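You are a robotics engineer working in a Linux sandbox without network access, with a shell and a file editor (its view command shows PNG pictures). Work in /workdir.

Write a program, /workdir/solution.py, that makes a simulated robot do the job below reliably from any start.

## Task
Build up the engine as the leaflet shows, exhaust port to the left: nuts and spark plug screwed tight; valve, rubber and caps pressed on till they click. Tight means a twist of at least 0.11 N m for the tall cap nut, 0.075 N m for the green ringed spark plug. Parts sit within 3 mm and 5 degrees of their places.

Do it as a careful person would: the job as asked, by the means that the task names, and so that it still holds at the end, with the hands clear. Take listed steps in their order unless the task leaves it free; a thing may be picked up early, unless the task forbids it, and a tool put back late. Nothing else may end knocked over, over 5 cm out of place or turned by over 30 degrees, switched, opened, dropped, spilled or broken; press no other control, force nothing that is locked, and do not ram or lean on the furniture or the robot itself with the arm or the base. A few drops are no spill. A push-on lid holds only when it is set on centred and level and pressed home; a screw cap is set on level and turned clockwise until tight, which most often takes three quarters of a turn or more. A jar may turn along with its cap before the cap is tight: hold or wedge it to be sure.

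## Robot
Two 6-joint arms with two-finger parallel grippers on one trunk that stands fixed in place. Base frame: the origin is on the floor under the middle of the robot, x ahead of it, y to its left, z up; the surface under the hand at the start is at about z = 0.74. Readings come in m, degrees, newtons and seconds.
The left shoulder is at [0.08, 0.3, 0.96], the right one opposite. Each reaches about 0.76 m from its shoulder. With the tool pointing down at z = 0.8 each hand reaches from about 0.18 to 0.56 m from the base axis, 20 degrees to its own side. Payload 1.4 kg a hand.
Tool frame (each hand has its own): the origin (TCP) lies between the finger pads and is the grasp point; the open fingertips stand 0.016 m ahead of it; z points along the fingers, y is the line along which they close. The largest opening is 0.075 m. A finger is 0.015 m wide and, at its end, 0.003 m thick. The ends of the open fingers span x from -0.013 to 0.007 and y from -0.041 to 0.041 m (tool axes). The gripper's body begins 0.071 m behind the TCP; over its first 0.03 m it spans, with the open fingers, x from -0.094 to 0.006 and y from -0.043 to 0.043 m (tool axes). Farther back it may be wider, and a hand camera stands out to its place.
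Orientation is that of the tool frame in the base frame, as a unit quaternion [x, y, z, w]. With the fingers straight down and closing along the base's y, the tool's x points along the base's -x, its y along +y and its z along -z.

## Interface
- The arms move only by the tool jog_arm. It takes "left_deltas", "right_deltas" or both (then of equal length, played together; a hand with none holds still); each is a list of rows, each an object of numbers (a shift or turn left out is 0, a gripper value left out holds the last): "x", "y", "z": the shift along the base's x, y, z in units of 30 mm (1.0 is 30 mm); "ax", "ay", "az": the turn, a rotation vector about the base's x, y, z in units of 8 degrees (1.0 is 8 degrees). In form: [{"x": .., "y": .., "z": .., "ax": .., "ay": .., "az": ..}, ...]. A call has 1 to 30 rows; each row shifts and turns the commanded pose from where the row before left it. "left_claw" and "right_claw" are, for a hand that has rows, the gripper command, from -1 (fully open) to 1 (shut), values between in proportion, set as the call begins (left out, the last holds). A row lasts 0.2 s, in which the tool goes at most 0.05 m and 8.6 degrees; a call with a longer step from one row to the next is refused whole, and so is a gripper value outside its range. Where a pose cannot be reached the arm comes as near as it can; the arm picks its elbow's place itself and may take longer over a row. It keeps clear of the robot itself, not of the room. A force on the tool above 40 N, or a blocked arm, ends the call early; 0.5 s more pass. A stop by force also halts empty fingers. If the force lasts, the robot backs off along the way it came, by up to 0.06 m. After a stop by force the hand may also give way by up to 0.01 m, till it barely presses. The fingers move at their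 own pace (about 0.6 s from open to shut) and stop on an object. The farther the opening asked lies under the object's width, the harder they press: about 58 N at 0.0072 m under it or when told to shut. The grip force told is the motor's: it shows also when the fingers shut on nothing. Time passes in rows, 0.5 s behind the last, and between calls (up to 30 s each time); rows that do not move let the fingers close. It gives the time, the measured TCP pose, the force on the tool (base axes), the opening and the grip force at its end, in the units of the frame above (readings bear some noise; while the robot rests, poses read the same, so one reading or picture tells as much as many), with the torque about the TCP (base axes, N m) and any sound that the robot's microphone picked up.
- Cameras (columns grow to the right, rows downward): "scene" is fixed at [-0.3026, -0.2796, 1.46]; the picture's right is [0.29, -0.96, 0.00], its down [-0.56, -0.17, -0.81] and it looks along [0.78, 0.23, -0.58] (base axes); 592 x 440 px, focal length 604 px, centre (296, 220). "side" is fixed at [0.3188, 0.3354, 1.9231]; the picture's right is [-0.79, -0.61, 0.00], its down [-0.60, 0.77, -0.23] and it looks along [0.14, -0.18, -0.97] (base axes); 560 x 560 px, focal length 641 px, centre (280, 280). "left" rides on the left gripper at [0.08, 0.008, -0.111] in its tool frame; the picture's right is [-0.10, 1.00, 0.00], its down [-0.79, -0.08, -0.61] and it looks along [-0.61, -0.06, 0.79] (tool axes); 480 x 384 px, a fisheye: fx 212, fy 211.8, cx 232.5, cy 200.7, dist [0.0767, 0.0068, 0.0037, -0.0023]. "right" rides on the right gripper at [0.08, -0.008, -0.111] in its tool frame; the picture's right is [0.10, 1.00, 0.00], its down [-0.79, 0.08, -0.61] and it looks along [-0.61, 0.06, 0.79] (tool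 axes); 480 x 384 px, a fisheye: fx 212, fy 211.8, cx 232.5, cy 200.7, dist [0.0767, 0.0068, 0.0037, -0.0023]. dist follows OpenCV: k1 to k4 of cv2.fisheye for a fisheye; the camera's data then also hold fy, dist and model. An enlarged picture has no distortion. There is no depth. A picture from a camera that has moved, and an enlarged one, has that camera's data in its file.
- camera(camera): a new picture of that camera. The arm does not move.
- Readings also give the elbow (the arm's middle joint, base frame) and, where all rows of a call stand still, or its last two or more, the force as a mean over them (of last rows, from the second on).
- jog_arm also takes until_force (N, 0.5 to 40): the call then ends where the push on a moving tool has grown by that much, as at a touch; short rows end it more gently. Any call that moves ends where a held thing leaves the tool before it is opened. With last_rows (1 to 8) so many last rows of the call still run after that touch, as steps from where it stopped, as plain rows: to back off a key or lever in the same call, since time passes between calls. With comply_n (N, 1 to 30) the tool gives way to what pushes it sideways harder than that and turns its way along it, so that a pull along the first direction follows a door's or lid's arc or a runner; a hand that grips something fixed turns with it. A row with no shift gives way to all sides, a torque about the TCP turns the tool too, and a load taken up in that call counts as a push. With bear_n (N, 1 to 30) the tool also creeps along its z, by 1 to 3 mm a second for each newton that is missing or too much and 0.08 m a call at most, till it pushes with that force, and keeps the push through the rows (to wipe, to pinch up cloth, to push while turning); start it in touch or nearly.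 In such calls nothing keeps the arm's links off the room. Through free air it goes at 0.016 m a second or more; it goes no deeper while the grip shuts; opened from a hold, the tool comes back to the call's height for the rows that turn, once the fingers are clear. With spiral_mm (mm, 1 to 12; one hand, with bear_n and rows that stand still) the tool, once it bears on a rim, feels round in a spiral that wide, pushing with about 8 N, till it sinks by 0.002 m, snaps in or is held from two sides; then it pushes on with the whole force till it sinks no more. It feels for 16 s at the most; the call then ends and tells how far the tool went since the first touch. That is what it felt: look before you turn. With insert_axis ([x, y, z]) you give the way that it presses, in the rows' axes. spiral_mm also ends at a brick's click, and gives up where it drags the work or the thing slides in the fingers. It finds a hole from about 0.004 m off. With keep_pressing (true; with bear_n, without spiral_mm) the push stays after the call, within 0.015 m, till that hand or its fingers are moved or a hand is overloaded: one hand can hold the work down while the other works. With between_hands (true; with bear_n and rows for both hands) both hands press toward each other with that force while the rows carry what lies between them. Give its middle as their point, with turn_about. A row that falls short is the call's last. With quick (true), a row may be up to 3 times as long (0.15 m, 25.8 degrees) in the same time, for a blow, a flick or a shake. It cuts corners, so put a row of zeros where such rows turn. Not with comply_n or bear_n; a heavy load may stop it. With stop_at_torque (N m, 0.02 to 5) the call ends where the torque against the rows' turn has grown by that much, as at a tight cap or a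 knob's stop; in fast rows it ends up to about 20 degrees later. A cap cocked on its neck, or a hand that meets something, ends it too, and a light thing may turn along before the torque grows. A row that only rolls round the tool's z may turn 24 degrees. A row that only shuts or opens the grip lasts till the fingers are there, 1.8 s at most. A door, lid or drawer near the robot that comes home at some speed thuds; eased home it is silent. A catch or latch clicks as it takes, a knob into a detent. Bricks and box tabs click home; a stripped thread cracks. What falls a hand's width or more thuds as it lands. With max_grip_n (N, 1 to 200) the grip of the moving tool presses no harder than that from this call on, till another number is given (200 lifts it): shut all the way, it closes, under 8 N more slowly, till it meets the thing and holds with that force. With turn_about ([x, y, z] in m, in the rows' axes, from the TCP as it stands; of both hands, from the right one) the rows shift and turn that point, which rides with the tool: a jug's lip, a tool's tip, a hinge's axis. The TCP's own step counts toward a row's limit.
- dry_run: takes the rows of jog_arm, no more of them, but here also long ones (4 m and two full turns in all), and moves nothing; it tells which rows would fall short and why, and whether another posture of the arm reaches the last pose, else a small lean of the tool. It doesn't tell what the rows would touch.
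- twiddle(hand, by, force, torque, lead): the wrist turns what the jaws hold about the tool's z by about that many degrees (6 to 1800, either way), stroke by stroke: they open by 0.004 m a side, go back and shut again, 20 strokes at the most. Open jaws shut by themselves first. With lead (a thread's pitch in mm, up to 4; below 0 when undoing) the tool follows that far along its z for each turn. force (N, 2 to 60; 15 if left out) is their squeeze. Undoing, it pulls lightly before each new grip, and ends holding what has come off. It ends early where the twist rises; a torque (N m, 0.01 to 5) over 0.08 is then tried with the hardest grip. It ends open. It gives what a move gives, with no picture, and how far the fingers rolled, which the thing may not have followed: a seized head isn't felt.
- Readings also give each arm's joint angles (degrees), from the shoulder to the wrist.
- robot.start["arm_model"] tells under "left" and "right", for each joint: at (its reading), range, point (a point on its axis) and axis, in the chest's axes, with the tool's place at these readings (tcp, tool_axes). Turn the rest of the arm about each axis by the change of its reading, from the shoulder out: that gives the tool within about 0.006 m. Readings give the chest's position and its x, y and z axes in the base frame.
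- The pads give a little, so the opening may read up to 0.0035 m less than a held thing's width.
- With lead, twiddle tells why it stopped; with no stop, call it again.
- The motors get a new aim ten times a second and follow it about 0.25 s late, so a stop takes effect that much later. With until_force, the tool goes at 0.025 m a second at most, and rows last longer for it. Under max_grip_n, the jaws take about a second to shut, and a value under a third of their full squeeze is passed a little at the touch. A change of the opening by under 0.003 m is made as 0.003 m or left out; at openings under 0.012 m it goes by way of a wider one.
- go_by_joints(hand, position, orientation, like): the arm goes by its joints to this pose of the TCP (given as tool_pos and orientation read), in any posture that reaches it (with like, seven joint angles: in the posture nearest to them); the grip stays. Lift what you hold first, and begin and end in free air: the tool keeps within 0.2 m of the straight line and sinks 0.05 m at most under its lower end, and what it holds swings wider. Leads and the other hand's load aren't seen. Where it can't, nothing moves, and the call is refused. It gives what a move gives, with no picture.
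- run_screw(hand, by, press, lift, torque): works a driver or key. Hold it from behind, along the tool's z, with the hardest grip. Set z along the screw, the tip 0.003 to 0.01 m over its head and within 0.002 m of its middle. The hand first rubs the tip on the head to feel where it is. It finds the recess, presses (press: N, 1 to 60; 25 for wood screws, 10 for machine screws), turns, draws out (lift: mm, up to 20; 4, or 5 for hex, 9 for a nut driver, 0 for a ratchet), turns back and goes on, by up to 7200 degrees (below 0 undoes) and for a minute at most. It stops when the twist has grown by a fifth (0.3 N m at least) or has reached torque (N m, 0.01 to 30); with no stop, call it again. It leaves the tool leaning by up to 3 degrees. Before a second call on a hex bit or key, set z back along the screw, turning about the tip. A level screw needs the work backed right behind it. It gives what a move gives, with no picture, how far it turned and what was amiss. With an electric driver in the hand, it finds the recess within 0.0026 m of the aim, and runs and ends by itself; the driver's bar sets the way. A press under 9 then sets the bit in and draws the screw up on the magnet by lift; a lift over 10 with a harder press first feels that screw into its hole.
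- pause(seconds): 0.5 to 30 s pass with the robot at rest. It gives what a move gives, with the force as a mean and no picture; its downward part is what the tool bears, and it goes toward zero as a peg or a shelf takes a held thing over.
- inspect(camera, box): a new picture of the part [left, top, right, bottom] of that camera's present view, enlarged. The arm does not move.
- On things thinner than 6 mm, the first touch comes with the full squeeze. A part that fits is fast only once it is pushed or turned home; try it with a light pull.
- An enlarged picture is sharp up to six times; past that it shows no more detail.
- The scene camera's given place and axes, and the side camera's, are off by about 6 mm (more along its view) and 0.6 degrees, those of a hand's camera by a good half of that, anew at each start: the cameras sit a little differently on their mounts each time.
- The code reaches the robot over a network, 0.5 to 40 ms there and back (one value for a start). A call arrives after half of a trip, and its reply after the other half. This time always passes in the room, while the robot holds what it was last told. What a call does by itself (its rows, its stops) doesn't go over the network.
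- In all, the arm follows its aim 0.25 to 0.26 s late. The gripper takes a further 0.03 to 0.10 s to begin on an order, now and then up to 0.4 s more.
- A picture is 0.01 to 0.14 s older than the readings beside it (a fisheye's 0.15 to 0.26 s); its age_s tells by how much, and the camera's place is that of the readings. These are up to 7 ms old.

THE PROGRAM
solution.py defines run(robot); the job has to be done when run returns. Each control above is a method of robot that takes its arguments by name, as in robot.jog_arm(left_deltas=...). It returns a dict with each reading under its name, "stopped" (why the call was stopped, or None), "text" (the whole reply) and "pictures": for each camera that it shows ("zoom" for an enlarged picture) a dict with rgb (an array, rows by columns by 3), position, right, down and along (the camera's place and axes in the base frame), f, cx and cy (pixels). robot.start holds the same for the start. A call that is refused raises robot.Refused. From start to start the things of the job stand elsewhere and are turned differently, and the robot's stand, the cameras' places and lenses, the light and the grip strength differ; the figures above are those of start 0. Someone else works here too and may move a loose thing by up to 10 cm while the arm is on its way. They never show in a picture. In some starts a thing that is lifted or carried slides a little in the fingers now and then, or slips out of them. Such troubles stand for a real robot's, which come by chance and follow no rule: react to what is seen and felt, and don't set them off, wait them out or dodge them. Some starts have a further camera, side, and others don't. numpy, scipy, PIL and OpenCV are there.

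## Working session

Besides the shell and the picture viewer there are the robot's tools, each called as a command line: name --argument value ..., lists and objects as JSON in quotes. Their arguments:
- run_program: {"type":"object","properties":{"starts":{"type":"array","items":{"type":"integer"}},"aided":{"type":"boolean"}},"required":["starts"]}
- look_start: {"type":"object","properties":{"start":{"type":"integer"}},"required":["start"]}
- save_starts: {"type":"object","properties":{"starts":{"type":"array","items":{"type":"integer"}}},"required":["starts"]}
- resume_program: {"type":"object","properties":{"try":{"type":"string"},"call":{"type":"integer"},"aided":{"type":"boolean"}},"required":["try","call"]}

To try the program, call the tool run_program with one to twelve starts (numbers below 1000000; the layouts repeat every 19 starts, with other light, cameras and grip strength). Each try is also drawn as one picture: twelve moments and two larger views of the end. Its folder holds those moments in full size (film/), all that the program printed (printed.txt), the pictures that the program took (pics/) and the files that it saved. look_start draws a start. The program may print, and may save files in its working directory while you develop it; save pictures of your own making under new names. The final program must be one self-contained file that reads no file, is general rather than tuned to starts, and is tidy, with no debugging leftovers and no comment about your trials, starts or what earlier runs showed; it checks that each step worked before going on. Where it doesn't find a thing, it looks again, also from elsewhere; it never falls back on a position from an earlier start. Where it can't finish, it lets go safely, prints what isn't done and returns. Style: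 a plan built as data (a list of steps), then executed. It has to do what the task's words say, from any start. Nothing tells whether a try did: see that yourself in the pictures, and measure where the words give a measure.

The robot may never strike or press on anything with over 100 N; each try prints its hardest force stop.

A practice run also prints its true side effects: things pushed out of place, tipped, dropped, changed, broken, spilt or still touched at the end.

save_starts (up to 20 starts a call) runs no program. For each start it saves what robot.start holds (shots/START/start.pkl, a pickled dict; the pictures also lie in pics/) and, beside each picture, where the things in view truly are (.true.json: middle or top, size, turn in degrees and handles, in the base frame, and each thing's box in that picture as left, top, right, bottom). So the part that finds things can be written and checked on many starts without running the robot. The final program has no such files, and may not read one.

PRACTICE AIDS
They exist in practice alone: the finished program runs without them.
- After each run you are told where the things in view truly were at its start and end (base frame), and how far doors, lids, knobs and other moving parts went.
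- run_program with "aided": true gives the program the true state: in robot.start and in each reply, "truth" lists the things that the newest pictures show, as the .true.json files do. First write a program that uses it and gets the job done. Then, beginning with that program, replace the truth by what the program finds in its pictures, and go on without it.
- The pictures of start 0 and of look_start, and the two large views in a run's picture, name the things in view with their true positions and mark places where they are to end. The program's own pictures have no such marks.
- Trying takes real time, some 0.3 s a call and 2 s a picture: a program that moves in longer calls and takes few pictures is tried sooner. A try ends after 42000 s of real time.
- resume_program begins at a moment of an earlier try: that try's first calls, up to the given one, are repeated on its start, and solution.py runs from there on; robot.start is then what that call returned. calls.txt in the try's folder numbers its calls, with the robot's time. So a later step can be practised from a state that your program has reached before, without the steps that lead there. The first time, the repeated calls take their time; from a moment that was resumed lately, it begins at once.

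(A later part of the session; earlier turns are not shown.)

```bash
cd /workdir; wc -l src/*.py dev/*.py
```

```text
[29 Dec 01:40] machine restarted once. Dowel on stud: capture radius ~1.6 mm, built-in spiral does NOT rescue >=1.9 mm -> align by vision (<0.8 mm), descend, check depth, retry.
dev/lay9.py: hard-coded layout 9 + plan() helper for physics tests. src/h_skills.py: take / line_up / insert.
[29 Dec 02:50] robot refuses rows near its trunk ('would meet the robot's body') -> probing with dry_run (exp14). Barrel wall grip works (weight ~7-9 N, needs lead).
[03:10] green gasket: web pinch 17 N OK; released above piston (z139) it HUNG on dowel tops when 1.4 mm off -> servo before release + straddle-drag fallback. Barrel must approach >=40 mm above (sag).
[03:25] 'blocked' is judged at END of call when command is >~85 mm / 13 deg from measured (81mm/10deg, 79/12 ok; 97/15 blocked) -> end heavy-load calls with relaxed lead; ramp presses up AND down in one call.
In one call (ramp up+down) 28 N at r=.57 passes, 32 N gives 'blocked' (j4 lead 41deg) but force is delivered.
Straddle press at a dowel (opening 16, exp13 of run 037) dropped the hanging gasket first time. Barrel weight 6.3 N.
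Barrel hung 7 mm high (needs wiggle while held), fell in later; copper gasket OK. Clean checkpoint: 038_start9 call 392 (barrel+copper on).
   272 src/a_geometry.py
   260 src/b_shapes.py
   247 src/c_vision.py
   154 src/d_linkage.py
   430 src/e_arm.py
   185 src/f_start.py
   252 src/g_parts.py
   201 src/h_skills.py
    13 dev/an3.py
    22 dev/an3b.py
    13 dev/an3c.py
     7 dev/an4.py
    20 dev/an5.py
    17 dev/an6.py
     6 dev/build.py
    31 dev/calib1.py
    14 dev/calib2.py
    16 dev/calib3.py
    40 dev/calib4.py
    34 dev/calib5.py
    52 dev/calib6.py
    32 dev/engdef.py
    39 dev/exp1.py
    27 dev/exp10.py
    13 dev/exp11.py
    10 dev/exp12.py
    15 dev/exp13.py
    35 dev/exp13_gasket.py
    21 dev/exp14.py
    14 dev/exp15.py
    15 dev/exp2.py
    35 dev/exp3.py
    36 dev/exp4.py
    29 dev/exp5.py
    30 dev/exp6.py
    34 dev/exp7.py
    28 dev/exp8.py
    22 dev/exp9.py
    65 dev/exp_base.py
    23 dev/grip1.py
    12 dev/grip2.py
    45 dev/grip3.py
    63 dev/harness.py
    34 dev/kin0.py
    65 dev/lay9.py
    76 dev/lib.py
     9 dev/mock.py
    13 dev/mont.py
    27 dev/off.py
    75 dev/parts1.py
    17 dev/parts2.py
    12 dev/parts3.py
    19 dev/parts4.py
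    10 dev/parts5.py
     5 dev/rec.py
    14 dev/t1.py
    13 dev/t10.py
     4 dev/t11.py
     6 dev/t12.py
    10 dev/t13.py
    17 dev/t14.py
    10 dev/t15.py
     5 dev/t16.py
     8 dev/t17.py
    18 dev/t18.py
    22 dev/t19.py
    12 dev/t2.py
    27 dev/t3.py
    12 dev/t4.py
    12 dev/t5.py
    14 dev/t6.py
     7 dev/t7.py
    10 dev/t8.py
     7 dev/t9.py
    26 dev/tri.py
  3545 total
```

```bash
cd /workdir; cat src/a_geometry.py src/b_shapes.py
```

```text
import itertools
import math

import cv2
import numpy as np
from scipy.spatial import ConvexHull
from scipy.spatial.transform import Rotation

cv2.setNumThreads(1)

MM = 1e-3
DEG = math.pi / 180
TABLE = 0.74
X, Y, Z = np.eye(3)


class Trouble(Exception):
    """A step did not come out as it should."""


# ---------------------------------------------------------------- geometry

def unit(v):
    return v / np.maximum(np.linalg.norm(v, axis=-1, keepdims=True), 1e-12)


def norm(v):
    return float(np.linalg.norm(v))


def wrap(angle, period=2 * math.pi):
    return (angle + period / 2) % period - period / 2


def rot(vector):
    return cv2.Rodrigues(np.asarray(vector, float))[0]


def rotvec(matrix):
    return Rotation.from_matrix(matrix).as_rotvec()


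def pose(position=(0, 0, 0), matrix=None):
    T = np.eye(4)
    T[:3, 3] = position
    if matrix is not None:
        T[:3, :3] = matrix
    return T


def turn(axis, angle):
    return pose(matrix=rot(np.asarray(axis, float) * angle))


def inv(T):
    return pose(-T[:3, :3].T @ T[:3, 3], T[:3, :3].T)


def apply(T, points):
    return np.asarray(points, float) @ T[:3, :3].T + T[:3, 3]


def shifted(T, by):
    return pose(T[:3, 3] + by, T[:3, :3])


def about(point, matrix):
    """The motion that turns everything round a point."""
    return pose(point - matrix @ point, matrix)


def nudge(T, step):
    """T moved by a shift and a turn given in its own axes."""
    return T @ pose(step[:3], rot(step[3:]))


def between(A, B):
    """The step, in A's axes, that nudges A to B."""
    D = inv(A) @ B
    return np.r_[D[:3, 3], rotvec(D[:3, :3])]


def gap(A, B):
    """The shift and the turn from A to B, in base axes."""
    return np.r_[B[:3, 3] - A[:3, 3], rotvec(B[:3, :3] @ A[:3, :3].T)]


def blend(A, B, share):
    step = gap(A, B) * share
    return pose(A[:3, 3] + step[:3], rot(step[3:]) @ A[:3, :3])


def swing(a, b):
    """The least turn that takes direction a to direction b."""
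    axis = np.cross(a, b)
    return rot(unit(axis) * math.atan2(norm(axis), float(np.dot(a, b))))


def angle(a, b):
    return math.atan2(norm(np.cross(a, b)), float(np.dot(a, b)))


def heading(v):
    return math.atan2(v[1], v[0])


def compass(yaw):
    return np.array([math.cos(yaw), math.sin(yaw), 0.0])


def polygon(radius, corners, phase=0.0):
    a = phase + np.arange(corners) * 2 * math.pi / corners
    return radius * np.c_[np.cos(a), np.sin(a)]


def rounded(width, depth, radius, steps=4):
    """The outline of a rectangle with round corners."""
    points = []
    for k, (sx, sy) in enumerate([(1, 1), (-1, 1), (-1, -1), (1, -1)]):
        a = (k + np.linspace(0, 1, steps + 1 if radius else 1)) * math.pi / 2
        points.append(np.c_[sx * (width / 2 - radius) + radius * np.cos(a),
                            sy * (depth / 2 - radius) + radius * np.sin(a)])
    return np.vstack(points)


def level(outline, z):
    return np.c_[outline, np.full(len(outline), float(z))]


def at(x=0.0, y=0.0, z=0.0, axis=Z):
    """A place in a shape (mm), with its z along the given axis."""
    return pose((x, y, z), swing(Z, np.asarray(axis, float)))


HERE = at()


class Shape:
    """A rigid thing, drawn in mm: its sharp edges, its round flanks and convex solids with colours."""

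    def __init__(self, spacing):
        self.spacing = spacing
        self.edge_list, self.flank_list, self.hulls, self.colours = [], [], [], []
        self.bore = 0.0

    def count(self, length, least=1):
        return max(least, round(length / self.spacing))

    def line(self, a, b, place=HERE):
        a, b = apply(place, [a, b])
        n = self.count(norm(b - a))
        share = (np.arange(n)[:, None] + 0.5) / n
        self.edge_list.append(np.c_[(a + share * (b - a)) * MM, np.tile(unit(b - a), (n, 1))])

    def loop(self, outline, z, place=HERE):
        points = level(outline, z)
        for a, b in zip(points, np.roll(points, -1, 0)):
            self.line(a, b, place)

    def ring(self, radius, z, place=HERE):
        circle = polygon(1.0, self.count(2 * math.pi * radius, 12), 0.1)
        along = level(circle @ [[0, 1], [-1, 0]], 0) @ place[:3, :3].T
        self.edge_list.append(np.c_[apply(place, level(circle * radius, z)) * MM, along])

    def flank(self, low, high, place=HERE):
        """The outline of a cone between two (radius, z) pairs; it depends on the viewpoint."""
        n = self.count(abs(high[1] - low[1]))
        share = (np.arange(n) + 0.5) / n
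        radius, z = (low[k] + share * (high[k] - low[k]) for k in (0, 1))
        slope = (high[0] - low[0]) / (high[1] - low[1])
        self.flank_list.append(np.c_[apply(place, np.outer(z, Z)) * MM, np.tile(place[:3, 2], (n, 1)),
                                     radius * MM, np.full(n, slope)])

    def solid(self, points, colour, place=HERE):
        self.hulls.append(apply(place, points) * MM)
        self.colours.append(colour)

    def box(self, low, high, colour, place=HERE):
        self.solid(list(itertools.product(*zip(low, high))), colour, place)

    def lathe(self, profile, colour, place=HERE, rings=None):
        """A convex turned piece through (radius, z) pairs."""
        for k, (radius, z) in enumerate(profile):
            if rings is None or k in rings:
                self.ring(radius, z, place)
        for low, high in zip(profile, profile[1:]):
            if abs(high[1] - low[1]) > 2.2:
                self.flank(low, high, place)
        self.solid(np.vstack([level(polygon(r, 16), z) for r, z in profile]), colour, place)

    def prism(self, outline, low, high, colour, place=HERE, loops=(0, 1), uprights=True):
        for k in loops:
            self.loop(outline, (low, high)[k], place)
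        if uprights:
            for x, y in outline:
                self.line((x, y, low), (x, y, high), place)
        self.solid(np.vstack([level(outline, low), level(outline, high)]), colour, place)

    def slab(self, width, depth, radius, low, high, colour, place=HERE, loops=(0, 1)):
        """A block with round upright corners."""
        self.prism(rounded(width, depth, radius), low, high, colour, place, loops, uprights=False)
        if high - low > 4:
            for x, y in rounded(width - 2 * radius, depth - 2 * radius, 0):
                self.flank((radius, low), (radius, high), place @ at(x, y))

    def finish(self):
        self.edges = np.vstack(self.edge_list + [np.zeros((0, 6))])
        self.flanks = np.vstack(self.flank_list + [np.zeros((0, 8))])
        faces = []
        for points in self.hulls:
            planes = ConvexHull(points).equations
            faces.append(planes[np.unique(planes.round(4) + 0.0, axis=0, return_index=True)[1]])
        self.planes = np.vstack(faces).astype(np.float32)
        self.first = np.cumsum([0] + [len(f) for f in faces[:-1]])
        self.corners = np.vstack(self.hulls)
        self.low, self.high = self.corners.min(0), self.corners.max(0)
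        self.middle = (self.low + self.high) / 2
        skin = np.vstack([self.corners, self.edges[:, :3]])
        skin = skin[np.unique(np.round(skin / self.spacing / (3 * MM)), axis=0, return_index=True)[1]]
        self.skin = np.c_[skin, np.zeros(len(skin))]
        self.radius = float(np.linalg.norm(self.corners - self.middle, axis=1).max())
        return self

    def outline(self, eye):
        """Points and directions of all edges that may show from the eye, and which of them exist."""
        centre, axis = self.flanks[:, :3], self.flanks[:, 3:6]
        radius, slope = self.flanks[:, 6:7], self.flanks[:, 7:8]
        up = np.sum((eye - centre) * axis, 1, keepdims=True)
        out = eye - centre - up * axis
        far = np.linalg.norm(out, axis=1, keepdims=True) + 1e-9
        cosine = (radius + slope * up) / far
        exists = np.abs(cosine[:, 0]) < 0.97
        sine = np.sqrt(1 - np.minimum(cosine ** 2, 1))
        radial = [cosine * out / far + sign * sine * np.cross(axis, out / far) for sign in (1, -1)]
        points = np.vstack([self.edges[:, :3]] + [centre + radius * r for r in radial])
        along = np.vstack([self.edges[:, 3:]] + [unit(axis + slope * r) for r in radial])
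        return points, along, np.r_[np.ones(len(self.edges), bool), exists, exists]

    def entry(self, eye, points, grow):
        """For each ray from the eye to a point and each solid: the share of the way at which it enters."""
        start = self.planes[:, :3] @ eye.astype(np.float32) + self.planes[:, 3] - np.float32(grow)
        rate = self.planes[:, :3] @ (points - eye).T.astype(np.float32)
        rate[np.abs(rate) < 1e-9] = 1e-9
        share = -start[:, None] / rate
        enter = np.maximum.reduceat(np.where(rate < 0, share, np.float32(0)), self.first)
        leave = np.minimum.reduceat(np.where(rate > 0, share, np.float32(1e9)), self.first)
        return np.where(enter < leave, enter, np.inf)

    def hides(self, eye, points, grow):
        way = points - eye
        share = np.clip(way @ (self.middle - eye) / np.sum(way * way, 1), 0, 1)
        near = np.linalg.norm(eye + share[:, None] * way - self.middle, axis=1) < self.radius + 2 * max(grow, 0)
        hidden = np.zeros(len(points), bool)
        if near.any():
            hidden[near] = self.entry(eye, points[near], grow).min(0) < 1
        return hidden

    def distance(self, points):
        """About how far each point is outside the shape; below zero inside it."""
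        heights = self.planes[:, :3] @ points.T.astype(np.float32) + self.planes[:, 3:]
        outside = np.maximum.reduceat(heights, self.first).min(0)
        return np.maximum(outside, self.bore * MM - np.hypot(*points[:, :2].T)) if self.bore else outside

    def gap(self, points, radii):
        """The least gap to a set of balls; gaps over 4 cm are only rough."""
        far = np.linalg.norm(points - np.clip(points, self.low, self.high), axis=1) - radii
        near = far < 0.04
        if near.any():
            far[near] = np.maximum(self.distance(points[near]) - radii[near], np.where(far[near] > 0, far[near], -1))
        return float(far.min())


# ---------------------------------------------------------------- the things (mm)

STUDS = [(29, 29), (-29, -29), (29, -29), (-29, 29)]
DECK, STUD_TOP = 92.0, 184.2


def engine_shape():
    s = Shape(2.5)
    s.prism(rounded(269.5, 149.3, 0), 0, 5.6, "red", at(55.1))
    for x, y in itertools.product((-69, 179.2), (-64, 64)):
        s.prism(polygon(5.5, 6), 5.6, 10.1, "grey", at(x, y), loops=(1,), uprights=False)
    s.slab(86.2, 86.2, 12, 84, DECK, "grey", loops=(1,))
    s.box((-39, -39, 10), (39, 39, 84), "grey")
    s.ring(26.6, DECK)
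    for x, y in STUDS:
        s.lathe([(3.2, DECK), (3.2, 167.7)], "black", at(x, y), rings=(1,))
        s.lathe([(3.35, 167.7), (3.35, STUD_TOP)], "grey", at(x, y), rings=(1,))
    for x, y in STUDS[:2]:
        s.ring(5.65, DECK, at(x, y))
    s.lathe([(21.1, 96), (21.1, 130.5), (19.6, 132.2)], "grey", rings=(1, 2))
    for z in (128, 126.4, 124.4, 122.7):
        s.ring(21.1, z)
    s.slab(48, 52.1, 6, 72, 86.2, "grey", at(86), loops=())
    s.loop(rounded(48, 52.1, 6), 88, at(86))
    s.loop(rounded(28.4, 36.5, 0), 88, at(86))
    s.loop(rounded(26.8, 34.8, 0), 87, at(86))
    s.lathe([(13.45, 78), (13.45, 86.2)], "grey", at(140, -12), rings=())
    s.ring(13.45, 88, at(140, -12))
    s.ring(8.15, 87.7, at(140, -12))
    s.lathe([(34.3, -32.3), (34.3, 32.3)], "grey", at(124.1, 0, 45.7, Y))
    s.lathe([(34.9, 43.4), (34.9, 51.9), (29, 58)], "black", at(0, 0, 42.9, -Y))
    s.solid(np.vstack([level(polygon(22, 12), z) for z in (32, 50)]), "black", at(124.1, 0, 45.7, -Y))
    s.box((0, -31, 10), (130, 31, 72), "grey")
    s.box((-40, -39, 10), (100, -31, 62), "grey")
    for x in (-57.8, 173.9):
        s.lathe([(10.4, -19), (10.4, 19)], "grey", at(x, 0, 22.1, Y), rings=())
        for side in (-1, 1):
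            s.box((x - 12, side * 20, 6), (x + 12, side * 30, 34), "red")
    return s.finish()


def stud_tips_shape():
    s = Shape(0.8)
    for x, y in STUDS:
        s.lathe([(3.35, 170), (3.35, STUD_TOP)], "grey", at(x, y), rings=(1,))
    return s.finish()


def hexagon(across):
    return polygon(across / math.sqrt(3), 6)


def oil_cap_shape():
    s = Shape(1.0)
    s.lathe([(6.8, 0), (8, 1.2), (8, 10.2)], "yellow")
    s.ring(8.05, 6.3)
    s.ring(8.05, 3.7)
    s.lathe([(13, 10.2), (13, 22.2), (11, 24.2)], "yellow")
    return s.finish()


def valve_shape():
    s = Shape(1.5)
    tip, neck = level(rounded(4, 32, 0), 0), level(rounded(26, 34, 0), 22)
    s.solid(np.vstack([tip, neck, neck + 4 * Z]), "black")
    s.loop(tip[:, :2], 0)
    for low, high in zip(tip, neck):
        s.line(low, high)
    s.slab(44, 48, 6, 26, 34, "grey")
    s.lathe([(13, 34), (13, 43), (12, 44)], "grey")
    s.ring(8.9, 44)
    return s.finish()


def rubber_shape():
    s = Shape(1.2)
    s.lathe([(18, 0), (18, 29), (17, 30)], "black")
    s.lathe([(18.35, 18), (18.35, 25.2)], "grey")
    s.ring(13.3, 30)
    s.ring(14, 0)
    return s.finish()


def dowel_shape():
    s = Shape(0.8)
    s.lathe([(4.3, 0), (5, 0.5), (5, 15.5), (4.3, 16)], "grey")
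    s.ring(3.65, 0)
    s.ring(3.65, 16)
    return s.finish()


def gasket_shape(width, bore, hole, colour):
    s = Shape(2.0)
    s.slab(width, width, 12, 0, 1.5, colour)
    for z in (0, 1.5):
        s.ring(bore, z)
        for x, y in STUDS:
            s.ring(hole, z, at(x, y))
    s.bore = bore
    return s.finish()


def barrel_shape():
    s = Shape(2.5)
    s.lathe([(25.5, 0), (25.5, 10)], "black", rings=(0,))
    for z in np.linspace(10, 71, 7):
        s.slab(94, 94, 12, z, z + 3, "black")
    s.slab(76, 76, 12, 10, 73, "black", loops=())
    s.prism(rounded(76, 76, 12), 73, 74.1, "grey", loops=(1,), uprights=False)
    s.ring(21.2, 74.1)
    for x, y in STUDS:
        s.ring(5.25, 74.1, at(x, y))
    s.lathe([(15, 38), (15, 68)], "grey", at(0, 0, 38, -X), rings=(1,))
    s.ring(11.4, 68, at(0, 0, 38, -X))
    s.bore = 21.2
    return s.finish()


def head_shape():
    s = Shape(2.0)
    s.slab(94, 94, 12, 0, 12, "grey")
    s.ring(7.6, 12)
    for x, y in STUDS:
        s.ring(4.4, 12, at(x, y))
    sideways = pose(matrix=np.c_[Y, Z, X])
    for side in (1, -1):
        for x, end, top in ((15.1, 46, 14.7), (43, 40, 12.9)):
            outline = np.array([(-end, 12), (end, 12), (end, 18.7), (top, 32), (-top, 32), (-end, 18.7)])
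            s.prism(outline, side * x - 1.5, side * x + 1.5, "grey", sideways)
        s.prism(np.array([(17, 12), (46, 12), (46, 18.7), (17, 30.6)]) * [side, 1], -1.5, 1.5, "grey", sideways)
    return s.finish()


def washer_shape():
    s = Shape(0.8)
    s.lathe([(8, 0), (8, 2.5)], "yellow")
    s.ring(3.9, 0)
    s.ring(3.9, 2.5)
    return s.finish()


def nut_shape():
    s = Shape(0.8)
    s.prism(hexagon(13), 0, 24.8, "grey")
    s.solid(np.vstack([level(hexagon(13), 24.8), level(hexagon(11), 26)]), "grey")
    s.loop(hexagon(11), 26)
    s.ring(4.4, 0)
    return s.finish()


def plug_shape():
    s = Shape(1.0)
    s.lathe([(5.5, 0), (6.8, 1), (6.8, 12)], "black", rings=(0, 2))
    s.lathe([(10, 12), (10, 20)], "grey")
    s.prism(hexagon(20.6), 20, 29.2, "grey")
    s.lathe([(6, 29.2), (6, 60.4), (5, 61.9)], "grey")
    s.lathe([(3, 61.9), (3, 69.3)], "grey")
    for z in (33.9, 35, 36.4, 37.5):
        s.ring(6.05, z)
    return s.finish()


def plug_cap_shape():
    s = Shape(1.0)
    s.lathe([(10.5, 0), (10.5, 36), (7, 46)], "red", rings=(0, 2))
    s.ring(7.8, 0)
    return s.finish()


WASHER_RIBS = [(x, -27) for x in (-75, -25, 25, 75)]
PEGS = [(x, 15) for x in (-75, -25, 25, 75)] + [(-120, 0), (120, 0)]


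def board_shape():
    s = Shape(2.5)
    s.prism(rounded(279.5, 99.5, 0), 0, 8, "wood")
    for x, y in PEGS:
        s.lathe([(3, 8), (3, 14)], "wood", at(x, y))
    for x, y in WASHER_RIBS:
        s.prism(rounded(6, 24, 0), 8, 15, "wood", at(x, y))
    return s.finish()


def rack_shape():
    s = Shape(2.5)
    s.prism(rounded(220, 60, 0), 0, 4, "wood")
    for y in (-18, 18):
        s.prism(rounded(220, 8, 0), 4, 14, "wood", at(0, y))
    return s.finish()


def block_shape():
    s = Shape(3.0)
    s.prism(rounded(140, 140, 0), 0, 28, "wood")
    s.loop(rounded(27.8, 35.8, 0), 28, at(0, 35))
    s.ring(7.45, 28, at(-45, -35))
    s.ring(8.45, 28, at(45, -35))
    return s.finish()


def leaflet_shape():
    s = Shape(6.0)
    face = pose((0, 0, 6.5), rot(X * 60 * DEG)) @ at(0, 150)
    s.prism(rounded(420, 300, 0), -3, 0, "paper", face, loops=(1,), uprights=False)
    s.box((-210, 0, 0), (210, 170, 5), "paper")
    return s.finish()


# Along a finger: z, the x of its sloping edge, and the y of its inner and outer faces.
FINGER = np.array([(16, -5.5, -0.1, 2.8), (-10.8, -29.7, 0.7, 7.5), (-28, -45.5, 1.8, 14.7), (-40, -62, 2.6, 19.7),
                   (-46, -77, 3.0, 22.2), (-50, -96, 3.0, 24), (-59, -96, 3.0, 25)])
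FINGER_EDGE = 5.5


def finger_shape(side):
    s = Shape(2.0)
    cuts = np.array([[(FINGER_EDGE, side * outer, z), (FINGER_EDGE, side * inner, z), (x, side * inner, z),
                      (x, side * min(outer, 15), z)] for z, x, inner, outer in FINGER])
    for k in range(len(cuts) - 1):
        s.solid(np.vstack(cuts[k:k + 2]), "black")
        for a, b in zip(cuts[k, :3], cuts[k + 1, :3]):
            if k < 3:
                s.line(a, b)
    s.line(cuts[0, 0], cuts[0, 1])
    s.line(cuts[0, 1], cuts[0, 2])
    s.box((-96, -side * 30, -68), (6, side * 25, -59), "black")
    return s.finish()


def palm_shape():
    s = Shape(3.0)
    s.box((-95, -44, -86), (6, 44, -66), "black")
    s.solid(np.vstack([level(polygon(32, 12), z) for z in (-86, -200)]), "black", at(-43.5))
    return s.finish()


def camera_shape():
    s = Shape(3.0)
    s.box((-20, -12, -132), (100, 12, -112), "black")
    return s.finish()


def finger_balls():
    """Balls (x, y, z, radius) that cover the finger on the +y side; they are finest at the tip."""
    balls = []
    for z in (16, 13, 10, 6, 2, -3, -9, -16, -24, -33, -42, -50, -60):
        far, inner, outer = (np.interp(-z, -FINGER[:, 0], FINGER[:, k]) for k in (1, 2, 3))
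        radius = min((outer - inner) / 2, (16 - z) / 8)
        for x in np.linspace(FINGER_EDGE - radius, far + radius, 2 + round((FINGER_EDGE - far) / (4 + 2 * radius))):
            balls += [(x, y, z, radius) for y in {round(inner + radius, 1), round(outer - radius, 1)}]
    return np.array(balls) * MM


FINGER_BALLS = finger_balls()
PALM_BALLS = np.array([(x, y, -74, 14) for x in (-84, -64, -44, -24, -4) for y in (-32, -11, 11, 32)]
                      + [(-43.5, 0, z, 32) for z in (-100, -125, -150, -175)] + [(-80, 0, -95, 18)]
                      + [(x, 0, -124, 10) for x in (0, 18, 36, 54, 70)] + [(88, 0, -121, 21)]) * MM
FINGERS, PALM, CAMERA = {side: finger_shape(side) for side in (1, -1)}, palm_shape(), camera_shape()
```

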